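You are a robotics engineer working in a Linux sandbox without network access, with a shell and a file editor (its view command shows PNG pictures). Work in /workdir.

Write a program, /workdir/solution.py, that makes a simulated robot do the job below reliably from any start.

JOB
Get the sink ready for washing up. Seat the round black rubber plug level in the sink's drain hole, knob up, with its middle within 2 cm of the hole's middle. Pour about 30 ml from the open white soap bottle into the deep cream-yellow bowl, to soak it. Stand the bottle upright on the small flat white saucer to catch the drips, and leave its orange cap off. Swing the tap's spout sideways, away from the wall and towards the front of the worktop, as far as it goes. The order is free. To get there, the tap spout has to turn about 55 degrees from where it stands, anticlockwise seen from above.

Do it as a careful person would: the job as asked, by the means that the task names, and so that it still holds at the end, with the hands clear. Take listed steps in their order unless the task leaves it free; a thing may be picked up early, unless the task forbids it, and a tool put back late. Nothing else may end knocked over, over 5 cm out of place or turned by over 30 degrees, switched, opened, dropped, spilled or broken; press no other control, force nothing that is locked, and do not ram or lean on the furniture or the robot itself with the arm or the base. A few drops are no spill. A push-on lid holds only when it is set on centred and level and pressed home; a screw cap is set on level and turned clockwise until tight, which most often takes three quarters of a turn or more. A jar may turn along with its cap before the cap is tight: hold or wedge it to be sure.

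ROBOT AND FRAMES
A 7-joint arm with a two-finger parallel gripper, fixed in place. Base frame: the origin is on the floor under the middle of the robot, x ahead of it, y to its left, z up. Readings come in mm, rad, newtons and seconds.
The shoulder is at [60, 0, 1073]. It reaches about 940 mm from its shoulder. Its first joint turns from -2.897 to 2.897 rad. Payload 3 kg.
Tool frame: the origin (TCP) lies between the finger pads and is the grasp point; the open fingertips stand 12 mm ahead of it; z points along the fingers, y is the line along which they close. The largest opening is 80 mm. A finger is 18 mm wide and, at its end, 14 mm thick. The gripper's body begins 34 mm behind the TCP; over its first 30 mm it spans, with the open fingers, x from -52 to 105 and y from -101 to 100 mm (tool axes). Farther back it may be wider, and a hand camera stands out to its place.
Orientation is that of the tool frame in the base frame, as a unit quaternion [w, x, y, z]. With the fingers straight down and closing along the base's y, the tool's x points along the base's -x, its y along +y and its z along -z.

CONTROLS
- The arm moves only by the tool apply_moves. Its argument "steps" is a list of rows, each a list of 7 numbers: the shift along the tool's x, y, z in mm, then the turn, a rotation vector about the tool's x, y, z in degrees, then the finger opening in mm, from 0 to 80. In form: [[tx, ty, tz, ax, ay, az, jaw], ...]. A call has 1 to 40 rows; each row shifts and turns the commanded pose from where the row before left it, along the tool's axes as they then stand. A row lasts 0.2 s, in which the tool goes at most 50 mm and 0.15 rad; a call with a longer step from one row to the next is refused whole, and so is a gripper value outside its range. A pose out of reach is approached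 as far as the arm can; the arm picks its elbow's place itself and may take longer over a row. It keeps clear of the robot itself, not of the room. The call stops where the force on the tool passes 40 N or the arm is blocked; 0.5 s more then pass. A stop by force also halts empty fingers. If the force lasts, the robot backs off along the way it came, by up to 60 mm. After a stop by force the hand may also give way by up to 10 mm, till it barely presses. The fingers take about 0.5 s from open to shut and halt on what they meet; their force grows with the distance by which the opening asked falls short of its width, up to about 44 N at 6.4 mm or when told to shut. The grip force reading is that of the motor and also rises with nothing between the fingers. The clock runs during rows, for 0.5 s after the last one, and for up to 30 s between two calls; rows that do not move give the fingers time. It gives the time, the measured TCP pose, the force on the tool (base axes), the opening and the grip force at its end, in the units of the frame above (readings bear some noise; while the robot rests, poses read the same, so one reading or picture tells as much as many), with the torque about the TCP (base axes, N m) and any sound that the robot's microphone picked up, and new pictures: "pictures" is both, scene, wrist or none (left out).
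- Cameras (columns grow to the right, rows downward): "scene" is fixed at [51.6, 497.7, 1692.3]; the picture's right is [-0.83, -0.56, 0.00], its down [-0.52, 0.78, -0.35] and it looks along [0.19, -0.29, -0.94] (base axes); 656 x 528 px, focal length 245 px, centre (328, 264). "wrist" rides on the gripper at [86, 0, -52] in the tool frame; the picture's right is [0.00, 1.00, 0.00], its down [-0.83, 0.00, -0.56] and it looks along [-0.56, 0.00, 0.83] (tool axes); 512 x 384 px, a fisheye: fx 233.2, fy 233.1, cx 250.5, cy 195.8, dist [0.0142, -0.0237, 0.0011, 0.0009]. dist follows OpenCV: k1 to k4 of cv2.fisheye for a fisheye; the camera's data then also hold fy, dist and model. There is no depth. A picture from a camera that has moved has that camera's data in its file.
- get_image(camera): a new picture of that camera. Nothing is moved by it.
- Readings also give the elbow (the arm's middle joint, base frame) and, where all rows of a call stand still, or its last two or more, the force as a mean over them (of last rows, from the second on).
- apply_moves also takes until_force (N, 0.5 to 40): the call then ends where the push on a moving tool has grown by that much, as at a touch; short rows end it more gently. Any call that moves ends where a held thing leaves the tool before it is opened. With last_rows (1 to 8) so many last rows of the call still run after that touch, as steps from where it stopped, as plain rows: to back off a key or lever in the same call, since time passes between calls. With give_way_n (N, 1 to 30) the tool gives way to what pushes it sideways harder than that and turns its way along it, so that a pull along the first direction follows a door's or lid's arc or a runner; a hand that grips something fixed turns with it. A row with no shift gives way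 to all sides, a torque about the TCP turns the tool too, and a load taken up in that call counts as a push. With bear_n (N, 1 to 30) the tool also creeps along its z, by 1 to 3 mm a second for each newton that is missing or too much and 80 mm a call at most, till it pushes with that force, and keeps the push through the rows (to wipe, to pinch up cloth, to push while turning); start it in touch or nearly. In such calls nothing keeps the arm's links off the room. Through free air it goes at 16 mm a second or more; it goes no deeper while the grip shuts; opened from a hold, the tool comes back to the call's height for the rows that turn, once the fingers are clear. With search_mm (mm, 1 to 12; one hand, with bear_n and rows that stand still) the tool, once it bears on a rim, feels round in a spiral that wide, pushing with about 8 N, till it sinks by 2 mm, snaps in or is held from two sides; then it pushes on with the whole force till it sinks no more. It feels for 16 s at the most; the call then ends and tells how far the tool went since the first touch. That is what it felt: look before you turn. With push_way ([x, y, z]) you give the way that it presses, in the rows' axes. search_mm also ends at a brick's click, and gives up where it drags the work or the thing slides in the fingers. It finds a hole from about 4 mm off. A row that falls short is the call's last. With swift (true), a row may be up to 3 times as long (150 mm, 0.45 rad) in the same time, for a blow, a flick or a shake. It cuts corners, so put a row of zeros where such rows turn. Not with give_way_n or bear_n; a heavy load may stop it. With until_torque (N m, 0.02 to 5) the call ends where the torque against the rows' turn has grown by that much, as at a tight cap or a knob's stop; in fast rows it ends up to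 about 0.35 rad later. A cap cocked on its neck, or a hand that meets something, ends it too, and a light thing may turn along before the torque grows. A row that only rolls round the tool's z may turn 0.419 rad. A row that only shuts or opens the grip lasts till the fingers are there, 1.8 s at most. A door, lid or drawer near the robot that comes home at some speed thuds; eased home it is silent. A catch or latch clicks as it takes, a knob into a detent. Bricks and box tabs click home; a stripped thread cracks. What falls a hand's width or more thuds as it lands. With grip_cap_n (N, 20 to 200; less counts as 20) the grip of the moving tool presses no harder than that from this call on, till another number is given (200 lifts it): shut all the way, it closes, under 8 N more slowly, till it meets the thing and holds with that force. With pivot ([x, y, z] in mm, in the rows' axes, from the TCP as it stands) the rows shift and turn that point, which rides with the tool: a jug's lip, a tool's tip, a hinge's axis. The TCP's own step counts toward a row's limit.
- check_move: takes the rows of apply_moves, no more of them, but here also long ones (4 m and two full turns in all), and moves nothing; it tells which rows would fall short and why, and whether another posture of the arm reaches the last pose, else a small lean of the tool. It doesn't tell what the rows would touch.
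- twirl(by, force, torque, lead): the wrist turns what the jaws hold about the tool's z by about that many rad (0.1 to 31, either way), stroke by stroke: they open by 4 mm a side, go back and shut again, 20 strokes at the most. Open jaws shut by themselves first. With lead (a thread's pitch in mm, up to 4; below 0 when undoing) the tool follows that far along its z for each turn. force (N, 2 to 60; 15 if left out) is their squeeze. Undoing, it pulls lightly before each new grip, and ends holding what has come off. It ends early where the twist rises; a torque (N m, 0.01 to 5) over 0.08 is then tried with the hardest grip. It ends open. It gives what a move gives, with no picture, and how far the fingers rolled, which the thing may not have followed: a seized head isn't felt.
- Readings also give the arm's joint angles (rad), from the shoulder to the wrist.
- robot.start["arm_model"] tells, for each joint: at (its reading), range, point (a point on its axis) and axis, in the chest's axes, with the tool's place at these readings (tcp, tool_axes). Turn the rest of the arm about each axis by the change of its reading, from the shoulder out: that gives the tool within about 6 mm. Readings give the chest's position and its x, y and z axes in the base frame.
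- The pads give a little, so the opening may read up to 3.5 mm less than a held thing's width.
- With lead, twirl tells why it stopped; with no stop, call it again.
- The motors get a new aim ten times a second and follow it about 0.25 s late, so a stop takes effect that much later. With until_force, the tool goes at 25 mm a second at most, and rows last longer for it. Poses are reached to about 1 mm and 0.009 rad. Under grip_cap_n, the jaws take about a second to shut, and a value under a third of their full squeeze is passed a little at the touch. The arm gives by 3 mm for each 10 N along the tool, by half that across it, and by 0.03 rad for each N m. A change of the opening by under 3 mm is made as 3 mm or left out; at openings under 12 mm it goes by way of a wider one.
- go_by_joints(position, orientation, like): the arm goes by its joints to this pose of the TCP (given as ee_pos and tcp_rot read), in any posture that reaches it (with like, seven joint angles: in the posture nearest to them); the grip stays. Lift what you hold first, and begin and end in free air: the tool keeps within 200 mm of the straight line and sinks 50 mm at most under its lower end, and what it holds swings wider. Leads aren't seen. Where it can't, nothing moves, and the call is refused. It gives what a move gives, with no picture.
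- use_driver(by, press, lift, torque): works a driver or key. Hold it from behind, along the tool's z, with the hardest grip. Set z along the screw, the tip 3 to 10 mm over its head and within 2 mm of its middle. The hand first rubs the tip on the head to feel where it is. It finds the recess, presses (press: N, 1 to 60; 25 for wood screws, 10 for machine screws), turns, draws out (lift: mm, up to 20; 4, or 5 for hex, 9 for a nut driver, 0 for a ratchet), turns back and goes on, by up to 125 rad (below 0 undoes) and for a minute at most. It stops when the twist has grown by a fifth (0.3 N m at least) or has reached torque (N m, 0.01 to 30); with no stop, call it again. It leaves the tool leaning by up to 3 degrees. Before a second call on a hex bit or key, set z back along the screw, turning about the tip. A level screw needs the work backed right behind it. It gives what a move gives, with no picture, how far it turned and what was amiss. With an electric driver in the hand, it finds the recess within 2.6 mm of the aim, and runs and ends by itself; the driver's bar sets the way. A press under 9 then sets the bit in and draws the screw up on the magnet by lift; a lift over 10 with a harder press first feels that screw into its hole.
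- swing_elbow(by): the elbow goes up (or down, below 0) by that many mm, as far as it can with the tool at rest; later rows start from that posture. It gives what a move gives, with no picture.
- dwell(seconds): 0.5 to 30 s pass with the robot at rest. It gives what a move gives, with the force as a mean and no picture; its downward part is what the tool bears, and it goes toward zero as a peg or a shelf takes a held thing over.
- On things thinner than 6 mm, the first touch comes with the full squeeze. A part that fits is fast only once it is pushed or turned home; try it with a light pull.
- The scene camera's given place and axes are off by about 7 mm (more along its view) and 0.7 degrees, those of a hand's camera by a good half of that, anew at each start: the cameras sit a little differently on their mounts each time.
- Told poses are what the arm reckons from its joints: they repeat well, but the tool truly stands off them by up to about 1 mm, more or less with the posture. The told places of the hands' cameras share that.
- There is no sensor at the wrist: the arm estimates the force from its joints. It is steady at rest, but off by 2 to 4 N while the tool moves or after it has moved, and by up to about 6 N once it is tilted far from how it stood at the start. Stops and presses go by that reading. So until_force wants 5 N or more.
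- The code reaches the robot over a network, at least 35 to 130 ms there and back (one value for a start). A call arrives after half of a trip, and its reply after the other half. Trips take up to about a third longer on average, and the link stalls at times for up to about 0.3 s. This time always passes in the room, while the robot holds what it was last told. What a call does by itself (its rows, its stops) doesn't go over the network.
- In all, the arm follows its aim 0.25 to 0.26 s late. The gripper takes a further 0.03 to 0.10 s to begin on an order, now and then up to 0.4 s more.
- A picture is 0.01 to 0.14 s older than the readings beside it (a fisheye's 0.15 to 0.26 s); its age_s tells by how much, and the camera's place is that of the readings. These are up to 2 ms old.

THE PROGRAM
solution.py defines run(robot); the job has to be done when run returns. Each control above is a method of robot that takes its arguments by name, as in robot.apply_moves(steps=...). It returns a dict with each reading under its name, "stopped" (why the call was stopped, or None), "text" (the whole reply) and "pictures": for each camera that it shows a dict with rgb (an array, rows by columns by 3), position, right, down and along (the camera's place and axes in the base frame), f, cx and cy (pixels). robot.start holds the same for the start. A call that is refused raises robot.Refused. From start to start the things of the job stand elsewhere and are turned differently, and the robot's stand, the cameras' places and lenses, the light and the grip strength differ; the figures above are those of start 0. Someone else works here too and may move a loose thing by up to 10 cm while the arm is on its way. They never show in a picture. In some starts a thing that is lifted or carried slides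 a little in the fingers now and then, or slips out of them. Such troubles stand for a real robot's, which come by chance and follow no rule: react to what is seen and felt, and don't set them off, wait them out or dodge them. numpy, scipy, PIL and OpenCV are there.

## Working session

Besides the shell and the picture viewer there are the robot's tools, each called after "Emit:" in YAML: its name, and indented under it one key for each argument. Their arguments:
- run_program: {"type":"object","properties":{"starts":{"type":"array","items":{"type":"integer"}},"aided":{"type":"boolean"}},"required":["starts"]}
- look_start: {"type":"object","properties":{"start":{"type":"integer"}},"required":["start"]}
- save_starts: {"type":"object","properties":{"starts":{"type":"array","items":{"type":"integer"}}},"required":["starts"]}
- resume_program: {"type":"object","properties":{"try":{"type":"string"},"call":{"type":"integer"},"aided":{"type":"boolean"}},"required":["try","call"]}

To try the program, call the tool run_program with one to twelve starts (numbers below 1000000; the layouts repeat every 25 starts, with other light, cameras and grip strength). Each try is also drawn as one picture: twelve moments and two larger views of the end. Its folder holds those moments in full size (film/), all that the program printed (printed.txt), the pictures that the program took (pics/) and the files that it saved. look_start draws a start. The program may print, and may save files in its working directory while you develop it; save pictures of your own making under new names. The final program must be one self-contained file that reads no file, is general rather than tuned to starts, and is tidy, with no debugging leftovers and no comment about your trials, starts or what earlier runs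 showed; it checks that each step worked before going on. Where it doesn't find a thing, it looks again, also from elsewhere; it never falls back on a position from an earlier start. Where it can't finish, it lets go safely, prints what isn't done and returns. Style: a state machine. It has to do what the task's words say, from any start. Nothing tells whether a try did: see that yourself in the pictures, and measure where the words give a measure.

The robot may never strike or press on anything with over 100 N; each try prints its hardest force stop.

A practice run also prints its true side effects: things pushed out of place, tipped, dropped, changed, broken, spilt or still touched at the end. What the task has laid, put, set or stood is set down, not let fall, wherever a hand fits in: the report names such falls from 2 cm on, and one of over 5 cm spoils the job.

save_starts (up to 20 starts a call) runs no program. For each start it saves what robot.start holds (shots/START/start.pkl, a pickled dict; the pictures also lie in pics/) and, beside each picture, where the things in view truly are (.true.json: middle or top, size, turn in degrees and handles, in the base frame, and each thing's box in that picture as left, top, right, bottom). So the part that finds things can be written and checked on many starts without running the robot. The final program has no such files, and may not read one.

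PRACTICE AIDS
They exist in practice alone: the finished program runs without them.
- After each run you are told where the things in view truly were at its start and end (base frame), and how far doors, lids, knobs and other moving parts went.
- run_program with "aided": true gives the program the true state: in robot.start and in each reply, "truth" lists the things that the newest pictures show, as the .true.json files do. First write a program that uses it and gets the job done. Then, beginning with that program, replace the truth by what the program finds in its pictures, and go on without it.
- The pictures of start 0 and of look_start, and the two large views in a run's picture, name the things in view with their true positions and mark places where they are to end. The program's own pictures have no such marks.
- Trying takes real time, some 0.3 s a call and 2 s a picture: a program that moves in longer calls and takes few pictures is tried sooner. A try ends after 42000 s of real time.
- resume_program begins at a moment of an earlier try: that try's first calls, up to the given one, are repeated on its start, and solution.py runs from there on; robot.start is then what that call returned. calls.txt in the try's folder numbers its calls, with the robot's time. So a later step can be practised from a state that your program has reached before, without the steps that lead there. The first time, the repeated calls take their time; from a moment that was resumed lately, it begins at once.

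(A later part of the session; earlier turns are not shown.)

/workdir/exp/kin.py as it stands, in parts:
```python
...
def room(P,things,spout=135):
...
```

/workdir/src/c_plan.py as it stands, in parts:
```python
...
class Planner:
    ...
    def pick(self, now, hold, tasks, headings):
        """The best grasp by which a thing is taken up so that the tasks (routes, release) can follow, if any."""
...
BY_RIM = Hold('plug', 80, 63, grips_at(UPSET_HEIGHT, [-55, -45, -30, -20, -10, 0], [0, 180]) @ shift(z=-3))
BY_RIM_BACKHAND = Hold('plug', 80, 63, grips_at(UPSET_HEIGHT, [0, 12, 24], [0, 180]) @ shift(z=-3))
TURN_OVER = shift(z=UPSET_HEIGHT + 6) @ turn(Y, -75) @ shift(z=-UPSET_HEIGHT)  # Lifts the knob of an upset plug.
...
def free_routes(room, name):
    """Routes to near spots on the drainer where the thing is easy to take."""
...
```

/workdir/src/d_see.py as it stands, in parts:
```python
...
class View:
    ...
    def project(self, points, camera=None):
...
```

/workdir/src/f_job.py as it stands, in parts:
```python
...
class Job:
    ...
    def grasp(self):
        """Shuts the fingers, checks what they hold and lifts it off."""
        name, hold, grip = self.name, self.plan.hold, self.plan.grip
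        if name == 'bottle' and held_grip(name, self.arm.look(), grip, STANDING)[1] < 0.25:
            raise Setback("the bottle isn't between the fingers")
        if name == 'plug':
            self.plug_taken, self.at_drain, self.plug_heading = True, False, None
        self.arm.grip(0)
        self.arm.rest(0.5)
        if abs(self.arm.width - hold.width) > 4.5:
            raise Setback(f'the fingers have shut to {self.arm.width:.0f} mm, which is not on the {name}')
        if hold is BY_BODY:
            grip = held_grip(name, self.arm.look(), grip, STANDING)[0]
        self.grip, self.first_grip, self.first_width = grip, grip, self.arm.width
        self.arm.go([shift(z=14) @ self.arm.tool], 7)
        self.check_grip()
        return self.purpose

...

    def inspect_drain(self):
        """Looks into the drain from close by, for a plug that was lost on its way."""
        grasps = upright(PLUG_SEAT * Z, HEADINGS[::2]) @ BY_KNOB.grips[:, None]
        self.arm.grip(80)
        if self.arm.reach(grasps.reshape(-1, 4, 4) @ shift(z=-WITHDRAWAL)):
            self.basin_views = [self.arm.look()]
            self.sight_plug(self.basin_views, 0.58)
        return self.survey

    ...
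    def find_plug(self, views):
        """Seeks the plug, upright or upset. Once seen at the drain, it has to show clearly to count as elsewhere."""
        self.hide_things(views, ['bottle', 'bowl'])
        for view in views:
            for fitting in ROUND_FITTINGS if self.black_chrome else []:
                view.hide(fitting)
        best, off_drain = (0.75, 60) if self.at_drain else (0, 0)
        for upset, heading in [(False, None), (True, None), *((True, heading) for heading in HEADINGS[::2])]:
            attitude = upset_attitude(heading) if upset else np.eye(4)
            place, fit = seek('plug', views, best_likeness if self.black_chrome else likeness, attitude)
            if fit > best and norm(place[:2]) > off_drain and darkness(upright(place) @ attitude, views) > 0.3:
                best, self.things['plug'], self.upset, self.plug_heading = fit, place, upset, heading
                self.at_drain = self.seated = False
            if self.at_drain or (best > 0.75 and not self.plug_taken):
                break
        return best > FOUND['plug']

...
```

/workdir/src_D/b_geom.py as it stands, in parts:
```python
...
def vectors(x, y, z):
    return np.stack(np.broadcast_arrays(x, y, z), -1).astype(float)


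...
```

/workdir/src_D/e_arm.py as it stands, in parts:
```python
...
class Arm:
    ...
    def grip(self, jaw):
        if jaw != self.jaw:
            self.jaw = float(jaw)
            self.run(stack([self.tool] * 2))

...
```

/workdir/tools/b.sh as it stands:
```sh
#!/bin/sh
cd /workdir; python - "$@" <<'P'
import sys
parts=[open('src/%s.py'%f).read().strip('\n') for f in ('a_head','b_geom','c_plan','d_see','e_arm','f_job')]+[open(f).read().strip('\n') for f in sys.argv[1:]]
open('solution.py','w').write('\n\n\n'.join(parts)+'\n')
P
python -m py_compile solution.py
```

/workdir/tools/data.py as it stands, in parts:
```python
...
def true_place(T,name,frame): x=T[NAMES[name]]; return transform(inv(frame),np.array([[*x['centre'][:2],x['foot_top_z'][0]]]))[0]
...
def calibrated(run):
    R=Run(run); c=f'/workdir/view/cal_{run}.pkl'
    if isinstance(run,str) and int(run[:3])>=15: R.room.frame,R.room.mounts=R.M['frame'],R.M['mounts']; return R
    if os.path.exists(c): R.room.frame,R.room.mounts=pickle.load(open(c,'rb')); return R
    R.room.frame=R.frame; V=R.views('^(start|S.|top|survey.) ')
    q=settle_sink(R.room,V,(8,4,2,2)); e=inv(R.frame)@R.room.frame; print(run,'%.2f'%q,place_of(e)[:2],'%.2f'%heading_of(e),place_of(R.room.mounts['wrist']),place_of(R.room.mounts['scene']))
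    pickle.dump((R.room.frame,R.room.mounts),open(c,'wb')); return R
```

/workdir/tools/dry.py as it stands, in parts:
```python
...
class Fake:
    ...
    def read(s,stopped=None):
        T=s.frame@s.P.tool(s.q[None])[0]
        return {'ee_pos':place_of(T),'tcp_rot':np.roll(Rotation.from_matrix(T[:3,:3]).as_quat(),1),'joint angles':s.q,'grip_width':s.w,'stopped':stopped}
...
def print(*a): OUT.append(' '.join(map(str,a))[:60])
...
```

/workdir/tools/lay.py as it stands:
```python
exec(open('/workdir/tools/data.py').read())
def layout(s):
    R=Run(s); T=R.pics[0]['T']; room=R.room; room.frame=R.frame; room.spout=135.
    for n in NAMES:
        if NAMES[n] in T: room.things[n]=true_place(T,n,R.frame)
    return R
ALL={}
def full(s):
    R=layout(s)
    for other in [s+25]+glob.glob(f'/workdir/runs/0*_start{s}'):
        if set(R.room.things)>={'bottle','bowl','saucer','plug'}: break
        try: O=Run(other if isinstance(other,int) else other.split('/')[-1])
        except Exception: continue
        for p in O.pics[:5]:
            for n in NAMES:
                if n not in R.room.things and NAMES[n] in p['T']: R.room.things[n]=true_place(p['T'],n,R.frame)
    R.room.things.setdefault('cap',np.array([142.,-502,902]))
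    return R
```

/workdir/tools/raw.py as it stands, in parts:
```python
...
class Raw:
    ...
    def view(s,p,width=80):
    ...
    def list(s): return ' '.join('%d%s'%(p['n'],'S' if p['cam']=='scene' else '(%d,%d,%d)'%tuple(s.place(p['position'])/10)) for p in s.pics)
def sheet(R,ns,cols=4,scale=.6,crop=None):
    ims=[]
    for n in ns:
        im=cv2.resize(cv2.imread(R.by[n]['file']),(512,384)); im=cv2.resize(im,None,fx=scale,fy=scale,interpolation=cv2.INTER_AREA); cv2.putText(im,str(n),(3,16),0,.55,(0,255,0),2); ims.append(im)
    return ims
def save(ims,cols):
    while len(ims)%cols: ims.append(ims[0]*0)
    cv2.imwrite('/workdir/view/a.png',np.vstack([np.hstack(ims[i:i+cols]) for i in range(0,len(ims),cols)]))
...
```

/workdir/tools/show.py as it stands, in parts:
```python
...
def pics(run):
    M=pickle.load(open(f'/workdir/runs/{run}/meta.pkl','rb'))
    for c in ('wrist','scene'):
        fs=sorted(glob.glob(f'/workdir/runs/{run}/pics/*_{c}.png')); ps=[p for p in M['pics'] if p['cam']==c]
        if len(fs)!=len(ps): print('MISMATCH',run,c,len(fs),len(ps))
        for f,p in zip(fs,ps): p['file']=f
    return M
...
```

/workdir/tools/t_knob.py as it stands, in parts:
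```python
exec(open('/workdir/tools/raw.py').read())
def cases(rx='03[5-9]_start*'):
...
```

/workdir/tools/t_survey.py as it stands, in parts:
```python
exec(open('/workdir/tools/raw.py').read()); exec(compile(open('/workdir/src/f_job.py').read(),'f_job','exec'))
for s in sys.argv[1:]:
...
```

```bash
cd /workdir; export OMP_NUM_THREADS=1 OPENBLAS_NUM_THREADS=1; for s in 35 102 224 3 108 117 121 10; do echo == $s $(grep -m1 plug_at_drain runs/038_start$s/log.txt | cut -c18-120) $(grep "^PLAN" runs/038_start$s/log.txt | uniq | awk '{print $2,$3,$4";"}'); done; grep -B7 "fell short" runs/038_start108/log.txt | cut -c1-150; cat > /tmp/v.py <<'P'
exec(open('/workdir/tools/raw.py').read())
ims=[]
for run in ('038_start102','038_start108'):
    R=calibrated(run); t=true_place(R.pics[-1]['T'],'plug',R.room.frame)
    k=[i for i,p in enumerate(R.pics) if p['tag']=='inspect_drain'][-1]
    for p in R.pics[k:k+5]:
        v=R.view(p); c=v.project(t[None]+15*Z)[0]; n=200 if p['tag']=='inspect_drain' else 90
        im=cv2.resize(cv2.getRectSubPix(v.lens['rgb'][...,::-1].copy(),(n,n),(float(c[0]),float(c[1]))),(260,260),interpolation=cv2.INTER_CUBIC); cv2.putText(im,'%s/%d'%(run[9:],p['n']),(2,12),0,.45,(0,0,255),1); ims.append(im)
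save(ims,5)
P
python /tmp/v.py
```

```text
== 35 [ -6.8 16.3 772.7] tilt 20 0.57 dark 1.83 true [-68. -45.2 749. ] 0 BY_KNOB -135.0 11.3; BY_KNOB_ASLANT -157.5 7.5; BY_KNOB 150.0 6.2;
== 102 [ -7.7 18.1 772.3] tilt 19 0.54 dark 1.95 true [-133.4 -81.8 735. ] 108 BY_KNOB_ASLANT -45.0 8.2; BY_KNOB -60.0 9.5;
== 224 [ -7.9 17.1 772.5] tilt 20 0.55 dark 2.04 true [-32. -98.6 749. ] 0 BY_KNOB -45.0 7.7; BY_KNOB_ASLANT -112.5 10.9; BY_KNOB 150.0 6.3;
== 3 [ 5.6 15.5 773. ] tilt 21 0.47 dark 0.01 true [-101.4 66.8 729. ] 136 BY_KNOB -52.5 6.7; BY_RIM -30.0 19.8; BY_KNOB_ASLANT 120.0 14.5; BY_KNOB -37.5 11.4;
== 108 [ 10.9 9.3 773.6] tilt 22 0.45 dark 0.34 true [-77.5 -96.7 729. ] 136 BY_KNOB_ASLANT -37.5 27.4; BY_KNOB -75.0 9.3; BY_RIM 48.0 36.5; BY_RIM 45.0 15.7; BY_RIM 45.0 14.3; BY_RIM 45.0 13.3; BY_RIM 45.0 11.2; BY_RIM 45.0 9.6; BY_RIM 45.0 9.8; BY_RIM 37.5 8.4;
== 117 [ 4.1 16.6 772.9] tilt 21 0.49 dark 0.04 true [-70.8 -22.5 729. ] 136 BY_KNOB -45.0 11.9; BY_KNOB -112.5 11.2; BY_RIM -24.0 11.1; BY_KNOB 150.0 5.9;
== 121 [-14.9 -3. 773.4] tilt 22 0.49 dark 0.04 true [-96.1 -42.8 729. ] 136 BY_KNOB -127.5 11.5; BY_RIM 24.0 24.6; BY_KNOB -37.5 6.1;
== 10 [ -9. -12. 773.4] tilt 22 0.45 dark 0.20 true [ 24.3 -40.6 726. ] 138 BY_KNOB -135.0 10.3; BY_RIM 126.0 12.7; BY_KNOB -37.5 6.0;
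STATE close_in plug
367 close_in go_by0 t 862.6 p [  70.9 -214.1 1186.6] z [  6  28 -96] F [-0.6 -1.1 -1.4] w 80.0 0.1 q [28 38  9 48 11 94 57]  
368 close_in go_by0 t 863.9 p [ 116.1   -6.9 1166.1] z [ 12  -1 -99] F [ 2.1  0.2 -2.3] w 80.0 0.0 q [50 49  9 32 -9 93 30]  
369 close_in go_by0 t 866.0 p [ -0.3  -9.8 895.7] z [-56 -43 -71] F [ 0.3 -1.4 -1.6] w 80.0 0.1 q [ 59  73   6  28 -23 121 -24]  
370 close_in apply2 t 867.2 p [ -0.5 -10.1 865.2] z [-56 -43 -71] F [-1.8 -0.4 -0.6] w 80.0 0.1   
371 close_in apply2 t 868.2 p [-12.2 -21.8 844.6] z [-57 -43 -70] F [ 1.6 -0.1 -1.8] w 80.0 0.0   
CPU close_in 0.7
PRINT close_in: the arm fell short
```

View /workdir/view/a.png

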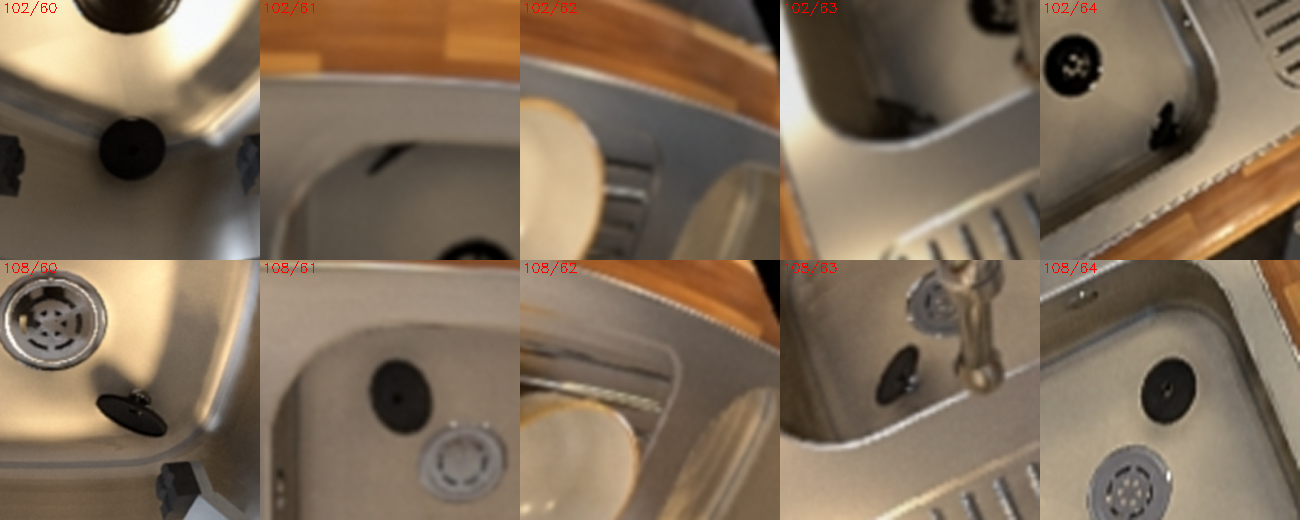

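```bash
cd /workdir && export OMP_NUM_THREADS=1 OPENBLAS_NUM_THREADS=1 && python - <<'P'
p='src/c_plan.py'; s=open(p).read()
s=s.replace("[0, 12, 24], [0, 180])","[0, 15, 30, 45], [0, 180])")
open(p,'w').write(s)
p='src/f_job.py'; s=open(p).read()
s=s.replace("""        if abs(self.arm.width - hold.width) > 4.5:
""","""        least = 18 if name == 'plug' and self.upset else hold.width - 4.5  # An upset plug may turn flat to the pads.
        if not least < self.arm.width < hold.width + 4.5:
""")
s=s.replace("self.basin_views, 0.58)","self.basin_views, 0.6)")
s=s.replace("if self.at_drain or (best > 0.75","if self.seated or (best > 0.75")
open(p,'w').write(s)
P
cat > /tmp/w.py <<'P'
exec(open('/workdir/tools/lay.py').read())
R=full(2); R.room.spout=190; P=R.planner; q=np.array(R.start['joint angles'])
for p in ((-130,-82),(-120,-100),(-125,0),(0,125),(110,110),(120,-60),(-110,115)):
    R.room.things['plug']=vectors(*p,749); fr=free_routes(R.room,'plug')[::5]
    g=P.pick(q,BY_RIM_BACKHAND,[(fr,True)],np.arange(-180,180,7.5)); print(p,g and (g.heading,round(g.cost),g.grip[:3,2]))
P
python /tmp/w.py; cat tools/t_survey.py; timeout 500 python tools/t_survey.py 35 102 110 122 224 264 292 297
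```

```text
(-130, -82) None
(-120, -100) None
(-125, 0) None
(0, 125) (np.float64(90.0), 35, array([ 0.5,  0. , -0.9]))
(110, 110) None
(120, -60) None
(-110, 115) None
exec(open('/workdir/tools/raw.py').read()); exec(compile(open('/workdir/src/f_job.py').read(),'f_job','exec'))
for s in sys.argv[1:]:
    R=calibrated('034_start'+s); T=R.pics[-1]['T']; G=[[]]
    for p in [p for p in R.pics if p['tag'] in('survey','more')]:
        G[-1].append(p)
        if p['cam']=='scene': G.append([])
    black=chrome_is_black([R.view(p) for p in G[0]]); o=[]
    for g,ps in enumerate(G[:-1]):
        V=[R.view(p) for p in ps]; j=Job.__new__(Job); j.room=R.room; j.things={}; j.seated=j.swung=j.plug_sent=False; j.black_chrome=black; t=time.process_time()
        ok={n:j.find(n,V) for n in ['spout',*GROUNDS]}
        o.append(' '.join('-' if not k else '%.0f'%R.room.spout if n=='spout' else '%.0f'%norm((j.things[n]-true_place(T,n,R.room.frame))[:2]) for n,k in ok.items())+' UPSET'*j.upset+' (%.0fs)'%(time.process_time()-t))
    print(s,black,' | '.join(o),flush=True)Traceback (most recent call last):
  File "/workdir/tools/t_survey.py", line 10, in <module>
    ok={n:j.find(n,V) for n in ['spout',*GROUNDS]}
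          ~~~~~~^^^^^
  File "f_job", line 302, in find
AttributeError: 'Job' object has no attribute 'basin_views'
```

```bash
cd /workdir && export OMP_NUM_THREADS=1 OPENBLAS_NUM_THREADS=1 && sed -i 's/j.seated=j.swung=j.plug_sent=False;/j.seated=j.swung=j.plug_taken=j.at_drain=j.upset=False; j.basin_views=[];/' tools/t_survey.py; (timeout 550 python tools/t_survey.py 35 102 110 122 233 234 > /tmp/a.txt & timeout 550 python tools/t_survey.py 224 264 292 297 248 281 > /tmp/b.txt; wait); cat /tmp/a.txt /tmp/b.txt; tools/b.sh; awk 'length>120{print FILENAME": "FNR}' solution.py; wc -l solution.py; rm -rf src_E; cp -r src src_E; cp solution.py solution_E.py
```

```text
35 True 134 2 2 1 0 1 (6s) | 134 1 1 1 1 1 (23s) | 134 1 1 2 1 0 (6s)
102 True 134 2 0 3 2 2 (6s) | 134 2 1 2 1 1 (6s) | 134 2 0 1 1 1 (6s)
110 True 134 3 2 3 1 1 (6s) | 134 2 1 2 1 - UPSET (24s) | 134 0 1 3 4 1 (6s)
122 True 134 0 1 1 1 2 (23s) | 134 0 1 1 2 2 (23s) | 134 1 1 1 2 2 (23s)
233 False 134 2 3 1 2 1 (5s) | 134 2 3 2 2 1 (5s) | 134 1 3 2 1 1 (6s)
234 False 134 1 1 0 1 1 (5s) | 134 1 1 0 1 1 (5s) | 134 1 1 1 1 1 (5s)
224 True 134 2 2 2 1 0 (22s) | 134 1 1 1 1 1 (23s) | 135 0 2 2 1 0 (24s)
264 True 134 1 1 2 1 0 (6s) | 134 0 1 0 0 1 (6s) | 134 1 1 1 1 0 (6s)
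292 True 134 1 1 0 1 1 (6s) | 134 0 1 1 2 1 (23s) | 135 1 1 1 2 1 (6s)
297 True 134 2 2 1 1 1 (6s) | 134 2 1 2 1 1 (24s) | 134 1 1 0 1 1 (23s)
248 False 135 2 1 1 1 1 (5s) | 135 2 1 1 1 1 (6s) | 135 2 1 0 1 1 (6s)
281 False 135 2 1 1 1 0 (6s) | 134 1 1 1 1 0 (5s) | 135 1 1 0 1 1 (5s)
1560 solution.py
```

Emit:
run_program:
  starts: [124,125,126,127,128,129,130,131,132,133,134,135]

```text
start 124: the program ran to its end; ended at 324 s after 224 calls; force stops 0; side effects: none; picture: runs/039_start124/film.png
truly, at the start (base frame, mm): sink plug middle [407.0, 307.0, 915.0], turned 176.0 degrees; kitchen sink bowl top [223.0, 608.0, 749.0], turned -135.0 degrees; dish soap bottle middle [585.0, 453.0, 996.0], turned -120.0 degrees; yellow cereal bowl middle [576.0, 274.0, 932.0], turned -124.0 degrees; saucer middle [733.0, -123.0, 912.0], turned 147.0 degrees; tap spout middle [395.0, 608.0, 1085.0], turned to 20.0 degrees (shut -10.0, open 75.0)
truly, at the end (base frame, mm): sink plug middle [225.0, 610.0, 776.0], turned -71.0 degrees; kitchen sink bowl top [223.0, 608.0, 749.0], turned -135.0 degrees; dish soap bottle middle [734.0, -125.0, 1002.0], turned -165.0 degrees; yellow cereal bowl middle [576.0, 274.0, 932.0], turned -123.0 degrees; saucer middle [733.0, -123.0, 912.0], turned 147.0 degrees; tap spout middle [427.0, 545.0, 1085.0], turned to 75.0 degrees (shut -10.0, open 75.0); kitchen tap lever middle [465.0, 537.0, 1000.0], turned to -0.0 degrees (shut 0.0, open 28.0); lid middle [679.0, 354.0, 910.0], turned -135.0 degrees
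truly, parts that move: tap spout turns from -10 (shut) to 75 (open) degrees: 20 at the start, 20 to 75 on the way, 75 at the end; kitchen tap lever turns from 0 (shut) to 28 (open) degrees: -0 at the start, -0 to -0 on the way, -0 at the end; kettle lid turns from 0 (shut) to 80 (open) degrees: -0 at the start, -0 to -0 on the way, -0 at the end; kettle switch turns from 0 (shut) to 14 (open) degrees: 0 at the start, 0 to 0 on the way, 0 at the end; sink cupboard door turns from 0 (shut) to 95 (open) degrees: 0 at the start, 0 to 0 on the way, 0 at the end
Poured about 30 ml.
All done.

start 125: the program ran to its end; ended at 314 s after 215 calls; force stops 0; side effects: none; picture: runs/039_start125/film.png
truly, at the start (base frame, mm): sink plug middle [419.0, 446.0, 915.0], turned -13.0 degrees; kitchen sink bowl top [223.0, 608.0, 749.0], turned -135.0 degrees; dish soap bottle middle [551.0, 311.0, 996.0], turned 132.0 degrees; yellow cereal bowl middle [442.0, 234.0, 932.0], turned -136.0 degrees; saucer middle [722.0, 33.0, 912.0], turned -152.0 degrees; tap spout middle [395.0, 608.0, 1085.0], turned to 20.0 degrees (shut -10.0, open 75.0); sink wall cupboard flap middle [265.0, 596.0, 1719.0], turned to 0.0 degrees (shut 0.0, open 88.0)
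truly, at the end (base frame, mm): sink plug middle [222.0, 609.0, 776.0], turned 51.0 degrees; kitchen sink bowl top [223.0, 608.0, 749.0], turned -135.0 degrees; dish soap bottle middle [718.0, 32.0, 1002.0], turned 96.0 degrees; yellow cereal bowl middle [442.0, 234.0, 932.0], turned -136.0 degrees; saucer middle [722.0, 33.0, 912.0], turned -152.0 degrees; tap spout middle [427.0, 545.0, 1085.0], turned to 75.0 degrees (shut -10.0, open 75.0); kitchen tap lever middle [465.0, 537.0, 1000.0], turned to -0.0 degrees (shut 0.0, open 28.0); lid middle [679.0, 354.0, 910.0], turned -135.0 degrees
truly, parts that move: tap spout turns from -10 (shut) to 75 (open) degrees: 20 at the start, 20 to 75 on the way, 75 at the end; sink wall cupboard flap turns from 0 (shut) to 88 (open) degrees: 0 at the start, 0 to 0 on the way, 0 at the end; kitchen tap lever turns from 0 (shut) to 28 (open) degrees: -0 at the start, -0 to -0 on the way, -0 at the end; kettle lid turns from 0 (shut) to 80 (open) degrees: -0 at the start, -0 to -0 on the way, -0 at the end; kettle switch turns from 0 (shut) to 14 (open) degrees: 0 at the start, 0 to 0 on the way, 0 at the end; dishwasher program dial turns from 0 (shut) to 240 (open) degrees: 0 at the start, 0 to 0 on the way, 0 at the end; dishwasher power button slides from 0 (shut) to 2 (open) mm: -0 at the start, -0 to -0 on the way, -0 at the end; sink cupboard door turns from 0 (shut) to 95 (open) degrees: 0 at the start, 0 to 0 on the way, 0 at the end
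Poured about 33 ml.
All done.

start 126: the program ran to its end; ended at 314 s after 224 calls; force stops 0; side effects: none; picture: runs/039_start126/film.png
truly, at the start (base frame, mm): sink plug middle [335.0, 324.0, 915.0], turned -60.0 degrees; kitchen sink bowl top [223.0, 608.0, 749.0], turned -135.0 degrees; dish soap bottle middle [550.0, 484.0, 996.0], turned 104.0 degrees; yellow cereal bowl middle [478.0, 192.0, 932.0], turned -106.0 degrees; saucer middle [629.0, -33.0, 912.0], turned -154.0 degrees; tap spout middle [395.0, 608.0, 1085.0], turned to 20.0 degrees (shut -10.0, open 75.0)
truly, at the end (base frame, mm): sink plug middle [222.0, 608.0, 777.0], turned 67.0 degrees; kitchen sink bowl top [223.0, 608.0, 749.0], turned -135.0 degrees; dish soap bottle middle [625.0, -32.0, 1002.0], turned 67.0 degrees; yellow cereal bowl middle [478.0, 192.0, 932.0], turned -106.0 degrees; saucer middle [629.0, -33.0, 912.0], turned -154.0 degrees; tap spout middle [427.0, 545.0, 1085.0], turned to 75.0 degrees (shut -10.0, open 75.0); kitchen tap lever middle [465.0, 537.0, 1000.0], turned to -0.0 degrees (shut 0.0, open 28.0); lid middle [679.0, 354.0, 910.0], turned -135.0 degrees
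truly, parts that move: tap spout turns from -10 (shut) to 75 (open) degrees: 20 at the start, 20 to 75 on the way, 75 at the end; kitchen tap lever turns from 0 (shut) to 28 (open) degrees: -0 at the start, -0 to -0 on the way, -0 at the end; kettle lid turns from 0 (shut) to 80 (open) degrees: -0 at the start, -0 to -0 on the way, -0 at the end; kettle switch turns from 0 (shut) to 14 (open) degrees: 0 at the start, 0 to 0 on the way, 0 at the end; dishwasher program dial turns from 0 (shut) to 240 (open) degrees: 0 at the start, 0 to 0 on the way, 0 at the end; sink cupboard door turns from 0 (shut) to 95 (open) degrees: 0 at the start, 0 to 0 on the way, 0 at the end
Poured about 31 ml.
All done.

start 127: the program ran to its end; ended at 355 s after 265 calls; force stops 0; side effects: none; picture: runs/039_start127/film.png
truly, at the start (base frame, mm): sink plug middle [432.0, 533.0, 915.0], turned 61.0 degrees; kitchen sink bowl top [223.0, 679.0, 749.0], turned -135.0 degrees; dish soap bottle middle [573.0, 521.0, 996.0], turned 51.0 degrees; yellow cereal bowl middle [431.0, 303.0, 932.0], turned 162.0 degrees; saucer middle [669.0, 33.0, 912.0], turned 152.0 degrees; tap spout middle [395.0, 678.0, 1085.0], turned to 20.0 degrees (shut -10.0, open 75.0); kitchen tap lever middle [465.0, 607.0, 1000.0], turned to -0.0 degrees (shut 0.0, open 28.0)
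truly, at the end (base frame, mm): sink plug middle [224.0, 678.0, 777.0], turned 38.0 degrees; kitchen sink bowl top [223.0, 679.0, 749.0], turned -135.0 degrees; dish soap bottle middle [663.0, 34.0, 1002.0], turned 35.0 degrees; yellow cereal bowl middle [431.0, 303.0, 932.0], turned 162.0 degrees; saucer middle [669.0, 33.0, 912.0], turned 152.0 degrees; tap spout middle [427.0, 615.0, 1085.0], turned to 75.0 degrees (shut -10.0, open 75.0); kitchen tap lever middle [465.0, 607.0, 1000.0], turned to -0.0 degrees (shut 0.0, open 28.0); lid middle [679.0, 424.0, 910.0], turned -135.0 degrees
truly, parts that move: tap spout turns from -10 (shut) to 75 (open) degrees: 20 at the start, 19.4 to 75 on the way, 75 at the end; kitchen tap lever turns from 0 (shut) to 28 (open) degrees: -0 at the start, -0 to -0 on the way, -0 at the end; kettle lid turns from 0 (shut) to 80 (open) degrees: -0 at the start, -0 to -0 on the way, -0 at the end; dishwasher program dial turns from 0 (shut) to 240 (open) degrees: 0 at the start, 0 to 0 on the way, 0 at the end; kettle switch turns from 0 (shut) to 14 (open) degrees: 0 at the start, 0 to 0 on the way, 0 at the end; sink cupboard door turns from 0 (shut) to 95 (open) degrees: 0 at the start, 0 to 0 on the way, 0 at the end
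Poured about 29 ml.
All done.

start 128: the program ran to its end; ended at 320 s after 220 calls; force stops 0; side effects: none; picture: runs/039_start128/film.png
truly, at the start (base frame, mm): sink plug middle [559.0, -175.0, 915.0], turned -135.0 degrees; kitchen sink bowl top [638.0, 122.0, 749.0], turned -180.0 degrees; dish soap bottle middle [693.0, -360.0, 996.0], turned -51.0 degrees; yellow cereal bowl middle [550.0, -370.0, 932.0], turned 180.0 degrees; saucer middle [516.0, -793.0, 912.0], turned -122.0 degrees; tap spout middle [759.0, 1.0, 1085.0], turned to 20.0 degrees (shut -10.0, open 75.0)
truly, at the end (base frame, mm): sink plug middle [637.0, 123.0, 777.0], turned 135.0 degrees; kitchen sink bowl top [638.0, 122.0, 749.0], turned -180.0 degrees; dish soap bottle middle [519.0, -793.0, 1002.0], turned -75.0 degrees; yellow cereal bowl middle [550.0, -370.0, 932.0], turned -180.0 degrees; saucer middle [516.0, -793.0, 912.0], turned -122.0 degrees; tap spout middle [737.0, -67.0, 1085.0], turned to 75.0 degrees (shut -10.0, open 75.0); kitchen tap lever middle [758.0, -100.0, 1000.0], turned to -0.0 degrees (shut 0.0, open 28.0); lid middle [780.0, -380.0, 910.0], turned -180.0 degrees
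truly, parts that move: tap spout turns from -10 (shut) to 75 (open) degrees: 20 at the start, 19.5 to 75 on the way, 75 at the end; kitchen tap lever turns from 0 (shut) to 28 (open) degrees: -0 at the start, -0 to -0 on the way, -0 at the end; kettle lid turns from 0 (shut) to 80 (open) degrees: -0 at the start, -0 to -0 on the way, -0 at the end; dishwasher program dial turns from 0 (shut) to 240 (open) degrees: 0 at the start, 0 to 0 on the way, 0 at the end; kettle switch turns from 0 (shut) to 14 (open) degrees: 0 at the start, 0 to 0 on the way, 0 at the end; sink cupboard door turns from 0 (shut) to 95 (open) degrees: 0 at the start, 0 to 0 on the way, 0 at the end
Poured about 31 ml.
All done.

start 129: the program ran to its end; ended at 371 s after 267 calls; force stops 0; side effects: none; picture: runs/039_start129/film.png
truly, at the start (base frame, mm): sink plug middle [477.0, 312.0, 915.0], turned 142.0 degrees; kitchen sink bowl top [223.0, 537.0, 749.0], turned -135.0 degrees; dish soap bottle middle [515.0, 461.0, 996.0], turned 164.0 degrees; yellow cereal bowl middle [523.0, 122.0, 932.0], turned -176.0 degrees; saucer middle [797.0, -26.0, 912.0], turned -132.0 degrees; tap spout middle [395.0, 537.0, 1085.0], turned to 20.0 degrees (shut -10.0, open 75.0)
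truly, at the end (base frame, mm): sink plug middle [224.0, 537.0, 777.0], turned 82.0 degrees; kitchen sink bowl top [223.0, 537.0, 749.0], turned -135.0 degrees; dish soap bottle middle [799.0, -17.0, 1002.0], turned 90.0 degrees; yellow cereal bowl middle [523.0, 122.0, 932.0], turned -176.0 degrees; saucer middle [797.0, -26.0, 912.0], turned -132.0 degrees; tap spout middle [427.0, 474.0, 1085.0], turned to 75.0 degrees (shut -10.0, open 75.0); kitchen tap lever middle [465.0, 466.0, 1000.0], turned to -0.0 degrees (shut 0.0, open 28.0); lid middle [679.0, 283.0, 910.0], turned -135.0 degrees
truly, parts that move: tap spout turns from -10 (shut) to 75 (open) degrees: 20 at the start, 20 to 75 on the way, 75 at the end; kitchen tap lever turns from 0 (shut) to 28 (open) degrees: -0 at the start, -0 to -0 on the way, -0 at the end; kettle lid turns from 0 (shut) to 80 (open) degrees: -0 at the start, -0 to -0 on the way, -0 at the end; kettle switch turns from 0 (shut) to 14 (open) degrees: 0 at the start, 0 to 0 on the way, 0 at the end
move_clear: the bottle has slipped
Poured about 29 ml.
All done.

start 130: the program ran to its end; ended at 499 s after 286 calls; force stops 0; side effects: sink plug tipped; sink plug was dropped, not set down; picture: runs/039_start130/film.png
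truly, at the start (base frame, mm): sink plug middle [242.0, 533.0, 915.0], turned 33.0 degrees; kitchen sink bowl top [82.0, 750.0, 749.0], turned -135.0 degrees; dish soap bottle middle [483.0, 538.0, 996.0], turned 41.0 degrees; yellow cereal bowl middle [397.0, 368.0, 932.0], turned 123.0 degrees; saucer middle [610.0, 103.0, 912.0], turned -162.0 degrees; tap spout middle [253.0, 749.0, 1085.0], turned to 20.0 degrees (shut -10.0, open 75.0)
truly, at the end (base frame, mm): sink plug middle [84.0, 624.0, 766.0], turned -142.0 degrees; dish soap bottle middle [606.0, 108.0, 1002.0], turned 15.0 degrees; yellow cereal bowl middle [397.0, 368.0, 932.0], turned 123.0 degrees; saucer middle [610.0, 103.0, 912.0], turned -162.0 degrees; tap spout middle [286.0, 686.0, 1085.0], turned to 75.0 degrees (shut -10.0, open 75.0); kitchen tap lever middle [324.0, 678.0, 1000.0], turned to -0.0 degrees (shut 0.0, open 28.0); lid middle [537.0, 495.0, 910.0], turned -135.0 degrees
truly, parts that move: tap spout turns from -10 (shut) to 75 (open) degrees: 20 at the start, 19.7 to 75 on the way, 75 at the end; kitchen tap lever turns from 0 (shut) to 28 (open) degrees: -0 at the start, -0 to -0 on the way, -0 at the end; kettle lid turns from 0 (shut) to 80 (open) degrees: -0 at the start, -0 to -0 on the way, -0 at the end; kettle switch turns from 0 (shut) to 14 (open) degrees: 0 at the start, 0 to 0 on the way, 0 at the end; dishwasher program dial turns from 0 (shut) to 240 (open) degrees: 0 at the start, 0 to 0 on the way, 0 at the end; hob power key slides from 0 (shut) to 2 (open) mm: -0 at the start, -0 to -0 on the way, -0 at the end; hob minus key slides from 0 (shut) to 2 (open) mm: -0 at the start, -0 to -0 on the way, -0 at the end; hob plus key slides from 0 (shut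) to 2 (open) mm: -0 at the start, -0 to -0 on the way, -0 at the end
Poured about 28 ml.
seat_plug: stopped in row 8: the held thing left the tool; the commanded pose is now the measured one
grasp: the plug has slipped
Not done: seating the plug

start 131: the program ran to its end; ended at 306 s after 222 calls; force stops 0; side effects: none; picture: runs/039_start131/film.png
truly, at the start (base frame, mm): sink plug middle [606.0, 42.0, 915.0], turned -22.0 degrees; kitchen sink bowl top [588.0, 372.0, 749.0], turned 180.0 degrees; dish soap bottle middle [729.0, 47.0, 996.0], turned 129.0 degrees; yellow cereal bowl middle [598.0, -116.0, 932.0], turned -57.0 degrees; saucer middle [577.0, -538.0, 912.0], turned -71.0 degrees; tap spout middle [709.0, 250.0, 1085.0], turned to 20.0 degrees (shut -10.0, open 75.0)
truly, at the end (base frame, mm): sink plug middle [589.0, 372.0, 777.0], turned -112.0 degrees; kitchen sink bowl top [588.0, 372.0, 749.0], turned 180.0 degrees; yellow cereal bowl middle [598.0, -116.0, 932.0], turned -57.0 degrees; tap spout middle [687.0, 183.0, 1085.0], turned to 75.0 degrees (shut -10.0, open 75.0); kitchen tap lever middle [709.0, 150.0, 1000.0], turned to -0.0 degrees (shut 0.0, open 28.0); lid middle [730.0, -130.0, 910.0], turned 180.0 degrees
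truly, parts that move: tap spout turns from -10 (shut) to 75 (open) degrees: 20 at the start, 20 to 75 on the way, 75 at the end; kitchen tap lever turns from 0 (shut) to 28 (open) degrees: -0 at the start, -0 to -0 on the way, -0 at the end; kettle lid turns from 0 (shut) to 80 (open) degrees: -0 at the start, -0 to -0 on the way, -0 at the end; kettle switch turns from 0 (shut) to 14 (open) degrees: 0 at the start, 0 to 0 on the way, 0 at the end
Poured about 30 ml.
All done.

start 132: the program ran to its end; ended at 284 s after 217 calls; force stops 0; side effects: none; picture: runs/039_start132/film.png
truly, at the start (base frame, mm): sink plug middle [318.0, -496.0, 915.0], turned 149.0 degrees; kitchen sink bowl top [608.0, -436.0, 749.0], turned 135.0 degrees; dish soap bottle middle [400.0, -806.0, 996.0], turned 116.0 degrees; yellow cereal bowl middle [205.0, -745.0, 932.0], turned -125.0 degrees; saucer middle [61.0, -919.0, 912.0], turned 15.0 degrees; tap spout middle [608.0, -607.0, 1085.0], turned to 20.0 degrees (shut -10.0, open 75.0)
truly, at the end (base frame, mm): sink plug middle [609.0, -435.0, 776.0], turned 105.0 degrees; kitchen sink bowl top [608.0, -436.0, 749.0], turned 135.0 degrees; dish soap bottle middle [63.0, -918.0, 1002.0], turned 86.0 degrees; yellow cereal bowl middle [205.0, -745.0, 932.0], turned -125.0 degrees; saucer middle [61.0, -919.0, 912.0], turned 15.0 degrees; tap spout middle [545.0, -640.0, 1085.0], turned to 75.0 degrees (shut -10.0, open 75.0); kitchen tap lever middle [537.0, -678.0, 1000.0], turned to -0.0 degrees (shut 0.0, open 28.0); lid middle [354.0, -891.0, 910.0], turned 135.0 degrees
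truly, parts that move: tap spout turns from -10 (shut) to 75 (open) degrees: 20 at the start, 18.9 to 75 on the way, 75 at the end; kitchen tap lever turns from 0 (shut) to 28 (open) degrees: -0 at the start, -0 to -0 on the way, -0 at the end; kettle lid turns from 0 (shut) to 80 (open) degrees: -0 at the start, -0 to -0 on the way, -0 at the end; dishwasher program dial turns from 0 (shut) to 240 (open) degrees: 0 at the start, 0 to 0 on the way, 0 at the end; kettle switch turns from 0 (shut) to 14 (open) degrees: 0 at the start, 0 to 0 on the way, 0 at the end; sink cupboard door turns from 0 (shut) to 95 (open) degrees: 0 at the start, 0 to 0 on the way, 0 at the end
Poured about 33 ml.
All done.

start 133: the program ran to its end; ended at 337 s after 259 calls; force stops 0; side effects: none; picture: runs/039_start133/film.png
truly, at the start (base frame, mm): sink plug middle [660.0, 424.0, 915.0], turned -76.0 degrees; kitchen sink bowl top [436.0, 537.0, 749.0], turned -135.0 degrees; dish soap bottle middle [759.0, 316.0, 996.0], turned -5.0 degrees; yellow cereal bowl middle [645.0, 231.0, 932.0], turned 48.0 degrees; saucer middle [831.0, -4.0, 912.0], turned 131.0 degrees; tap spout middle [607.0, 537.0, 1085.0], turned to 20.0 degrees (shut -10.0, open 75.0)
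truly, at the end (base frame, mm): sink plug middle [435.0, 537.0, 777.0], turned -76.0 degrees; kitchen sink bowl top [436.0, 537.0, 749.0], turned -135.0 degrees; dish soap bottle middle [828.0, -5.0, 1002.0], turned -35.0 degrees; yellow cereal bowl middle [645.0, 231.0, 932.0], turned 48.0 degrees; saucer middle [831.0, -4.0, 912.0], turned 131.0 degrees; tap spout middle [640.0, 474.0, 1085.0], turned to 75.0 degrees (shut -10.0, open 75.0); kitchen tap lever middle [678.0, 466.0, 1000.0], turned to -0.0 degrees (shut 0.0, open 28.0); lid middle [891.0, 283.0, 910.0], turned -135.0 degrees
truly, parts that move: tap spout turns from -10 (shut) to 75 (open) degrees: 20 at the start, 19.7 to 75 on the way, 75 at the end; kitchen tap lever turns from 0 (shut) to 28 (open) degrees: -0 at the start, -0 to -0 on the way, -0 at the end; kettle lid turns from 0 (shut) to 80 (open) degrees: -0 at the start, -0 to -0 on the way, -0 at the end; kettle switch turns from 0 (shut) to 14 (open) degrees: 0 at the start, 0 to 0 on the way, 0 at the end
Poured about 32 ml.
All done.

start 134: the program ran to its end; ended at 310 s after 231 calls; force stops 0; side effects: none; picture: runs/039_start134/film.png
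truly, at the start (base frame, mm): sink plug middle [495.0, -288.0, 915.0], turned 162.0 degrees; kitchen sink bowl top [638.0, 72.0, 749.0], turned -180.0 degrees; dish soap bottle middle [564.0, -175.0, 996.0], turned 46.0 degrees; yellow cereal bowl middle [641.0, -423.0, 932.0], turned -176.0 degrees; saucer middle [483.0, -781.0, 912.0], turned -63.0 degrees; tap spout middle [759.0, -49.0, 1085.0], turned to 20.0 degrees (shut -10.0, open 75.0)
truly, at the end (base frame, mm): sink plug middle [638.0, 74.0, 776.0], turned 65.0 degrees; kitchen sink bowl top [638.0, 72.0, 749.0], turned -180.0 degrees; dish soap bottle middle [487.0, -771.0, 1002.0], turned -59.0 degrees; yellow cereal bowl middle [641.0, -423.0, 932.0], turned -176.0 degrees; saucer middle [483.0, -781.0, 912.0], turned -63.0 degrees; tap spout middle [737.0, -117.0, 1085.0], turned to 75.0 degrees (shut -10.0, open 75.0); kitchen tap lever middle [758.0, -150.0, 1000.0], turned to -0.0 degrees (shut 0.0, open 28.0); lid middle [780.0, -430.0, 910.0], turned -180.0 degrees
truly, parts that move: tap spout turns from -10 (shut) to 75 (open) degrees: 20 at the start, 18.8 to 75 on the way, 75 at the end; kitchen tap lever turns from 0 (shut) to 28 (open) degrees: -0 at the start, -0 to -0 on the way, -0 at the end; kettle lid turns from 0 (shut) to 80 (open) degrees: -0 at the start, -0 to -0 on the way, -0 at the end; kettle switch turns from 0 (shut) to 14 (open) degrees: 0 at the start, 0 to 0 on the way, 0 at the end; hob power key slides from 0 (shut) to 2 (open) mm: -0 at the start, -0 to -0 on the way, -0 at the end; hob minus key slides from 0 (shut) to 2 (open) mm: -0 at the start, -0 to -0 on the way, -0 at the end; dishwasher program dial turns from 0 (shut) to 240 (open) degrees: 0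 at the start, 0 to 0 on the way, 0 at the end; sink cupboard door turns from 0 (shut) to 95 (open) degrees: 0 at the start, 0 to 0 on the way, 0 at the end
Poured about 34 ml.
All done.

start 135: the program ran to its end; ended at 320 s after 228 calls; force stops 0; side effects: none; picture: runs/039_start135/film.png
truly, at the start (base frame, mm): sink plug middle [283.0, 414.0, 915.0], turned 125.0 degrees; kitchen sink bowl top [153.0, 679.0, 749.0], turned -135.0 degrees; dish soap bottle middle [542.0, 508.0, 996.0], turned 103.0 degrees; yellow cereal bowl middle [458.0, 317.0, 932.0], turned -62.0 degrees; saucer middle [591.0, 52.0, 912.0], turned -26.0 degrees; tap spout middle [324.0, 678.0, 1085.0], turned to 20.0 degrees (shut -10.0, open 75.0)
truly, at the end (base frame, mm): sink plug middle [152.0, 679.0, 777.0], turned -92.0 degrees; kitchen sink bowl top [153.0, 679.0, 749.0], turned -135.0 degrees; dish soap bottle middle [591.0, 51.0, 1002.0], turned 118.0 degrees; yellow cereal bowl middle [458.0, 317.0, 932.0], turned -62.0 degrees; saucer middle [591.0, 52.0, 912.0], turned -26.0 degrees; tap spout middle [357.0, 615.0, 1085.0], turned to 75.0 degrees (shut -10.0, open 75.0); kitchen tap lever middle [395.0, 607.0, 1000.0], turned to -0.0 degrees (shut 0.0, open 28.0); lid middle [608.0, 424.0, 910.0], turned -135.0 degrees
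truly, parts that move: tap spout turns from -10 (shut) to 75 (open) degrees: 20 at the start, 19 to 75 on the way, 75 at the end; kitchen tap lever turns from 0 (shut) to 28 (open) degrees: -0 at the start, -0 to -0 on the way, -0 at the end; kettle lid turns from 0 (shut) to 80 (open) degrees: -0 at the start, -0 to -0 on the way, -0 at the end; kettle switch turns from 0 (shut) to 14 (open) degrees: 0 at the start, 0 to 0 on the way, 0 at the end
Poured about 31 ml.
All done.
```

View /workdir/runs/039_start131/film.png

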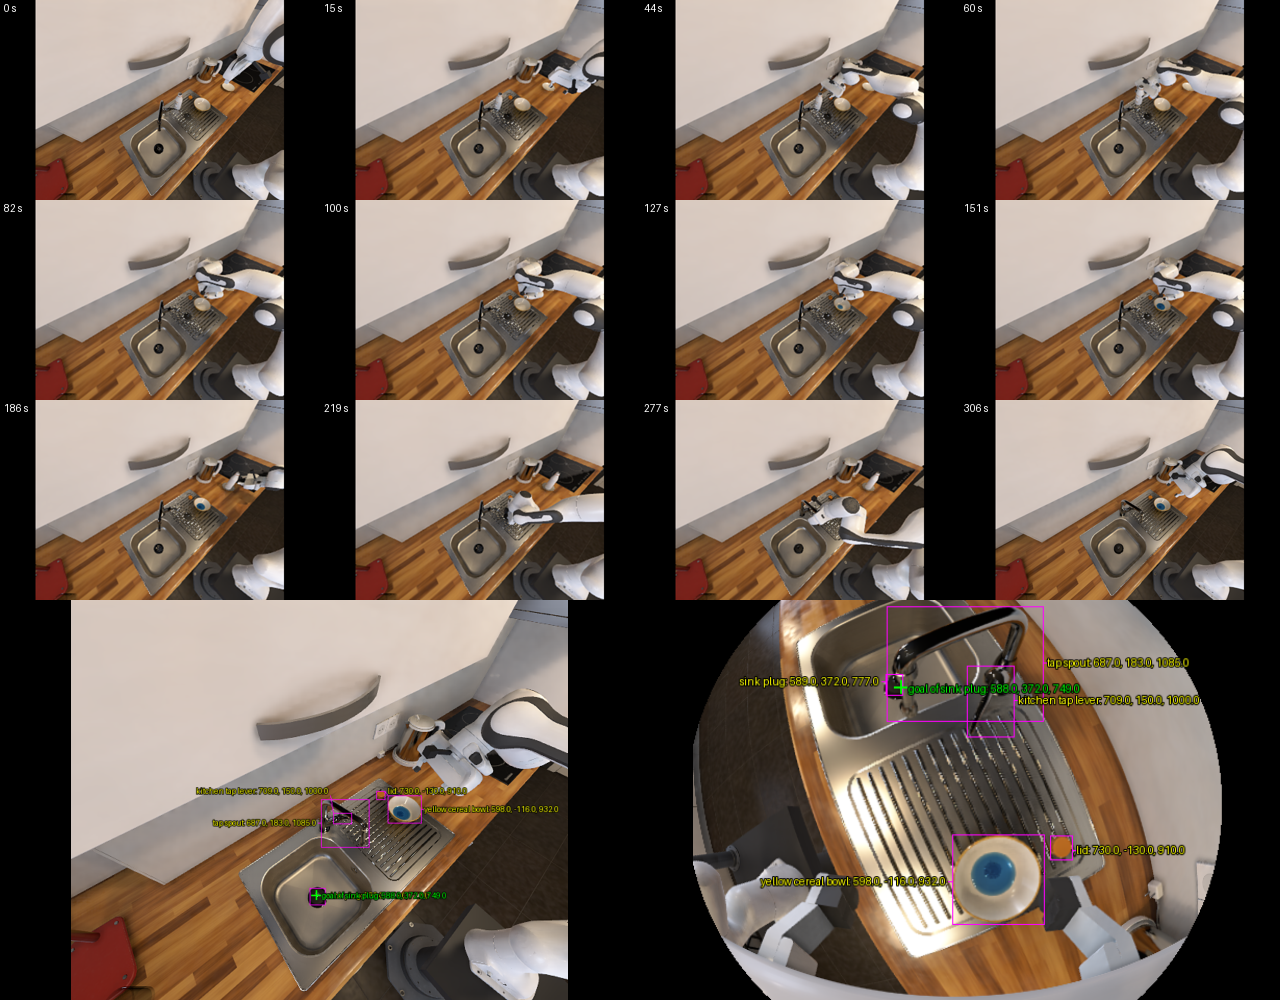

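```bash
cd /workdir; export OMP_NUM_THREADS=1 OPENBLAS_NUM_THREADS=1; cat > /tmp/v.py <<'P'
exec(open('/workdir/tools/raw.py').read())
R=Raw('039_start130',(82,750),-135); print(R.list()[-900:])
ns=[p['n'] for p in R.pics][-32:]
save(sheet(R,ns,scale=.36),8)
P
python /tmp/v.py; tail -130 runs/039_start130/calls.txt | cut -c1-110 | head -5
```

```text
115) 59(-3,-47,111) 63(-3,-47,110) 66(-3,-46,109) 70(-3,-46,108) 73(-3,-46,108) 77(-3,-46,107) 80(-3,-46,107) 84(-3,-46,106) 87(-3,-46,106) 91(-3,-46,105) 94(-3,-46,105) 98(-3,-46,104) 102(-3,-46,105) 105(-3,-46,105) 109(-3,-46,105) 112(-3,-46,104) 116(-3,-46,104) 119(-3,-45,104) 123(-3,-45,104) 126(-3,-45,104) 130(-3,-45,104) 133(-3,-45,104) 137(-3,-46,103) 140(-3,-45,103) 144(-3,-45,104) 147(-3,-45,103) 150(-3,-45,104) 154(-3,-46,106) 157(-3,-47,111) 161(-3,-48,116) 165(-9,-84,118) 168S 171(-10,-84,113) 178(-13,-88,113) 181(-17,-91,115) 192(-15,-26,111) 195(-15,-26,108) 198(-15,-26,104) 201(-14,-26,101) 208(-13,-26,97) 211(-13,-17,97) 222(-9,5,93) 227(-25,-14,128) 232(-25,-64,125) 236(-8,-36,132) 238S 271(1,0,81) 281(7,4,95) 286(-25,-14,128) 291(-25,-64,125) 295(-8,-36,132) 297S 302(-24,-19,128) 306(-24,-59,125) 310(-16,-45,131) 312S 317(-24,-9,128) 321(-24,-69,125) 325(0,-42,132) 327S
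157 216.3 s go_by_joints
158 217.9 s go_by_joints
159 219.2 s go_by_joints
160 220.6 s go_by_joints
161 223.2 s apply_moves
```

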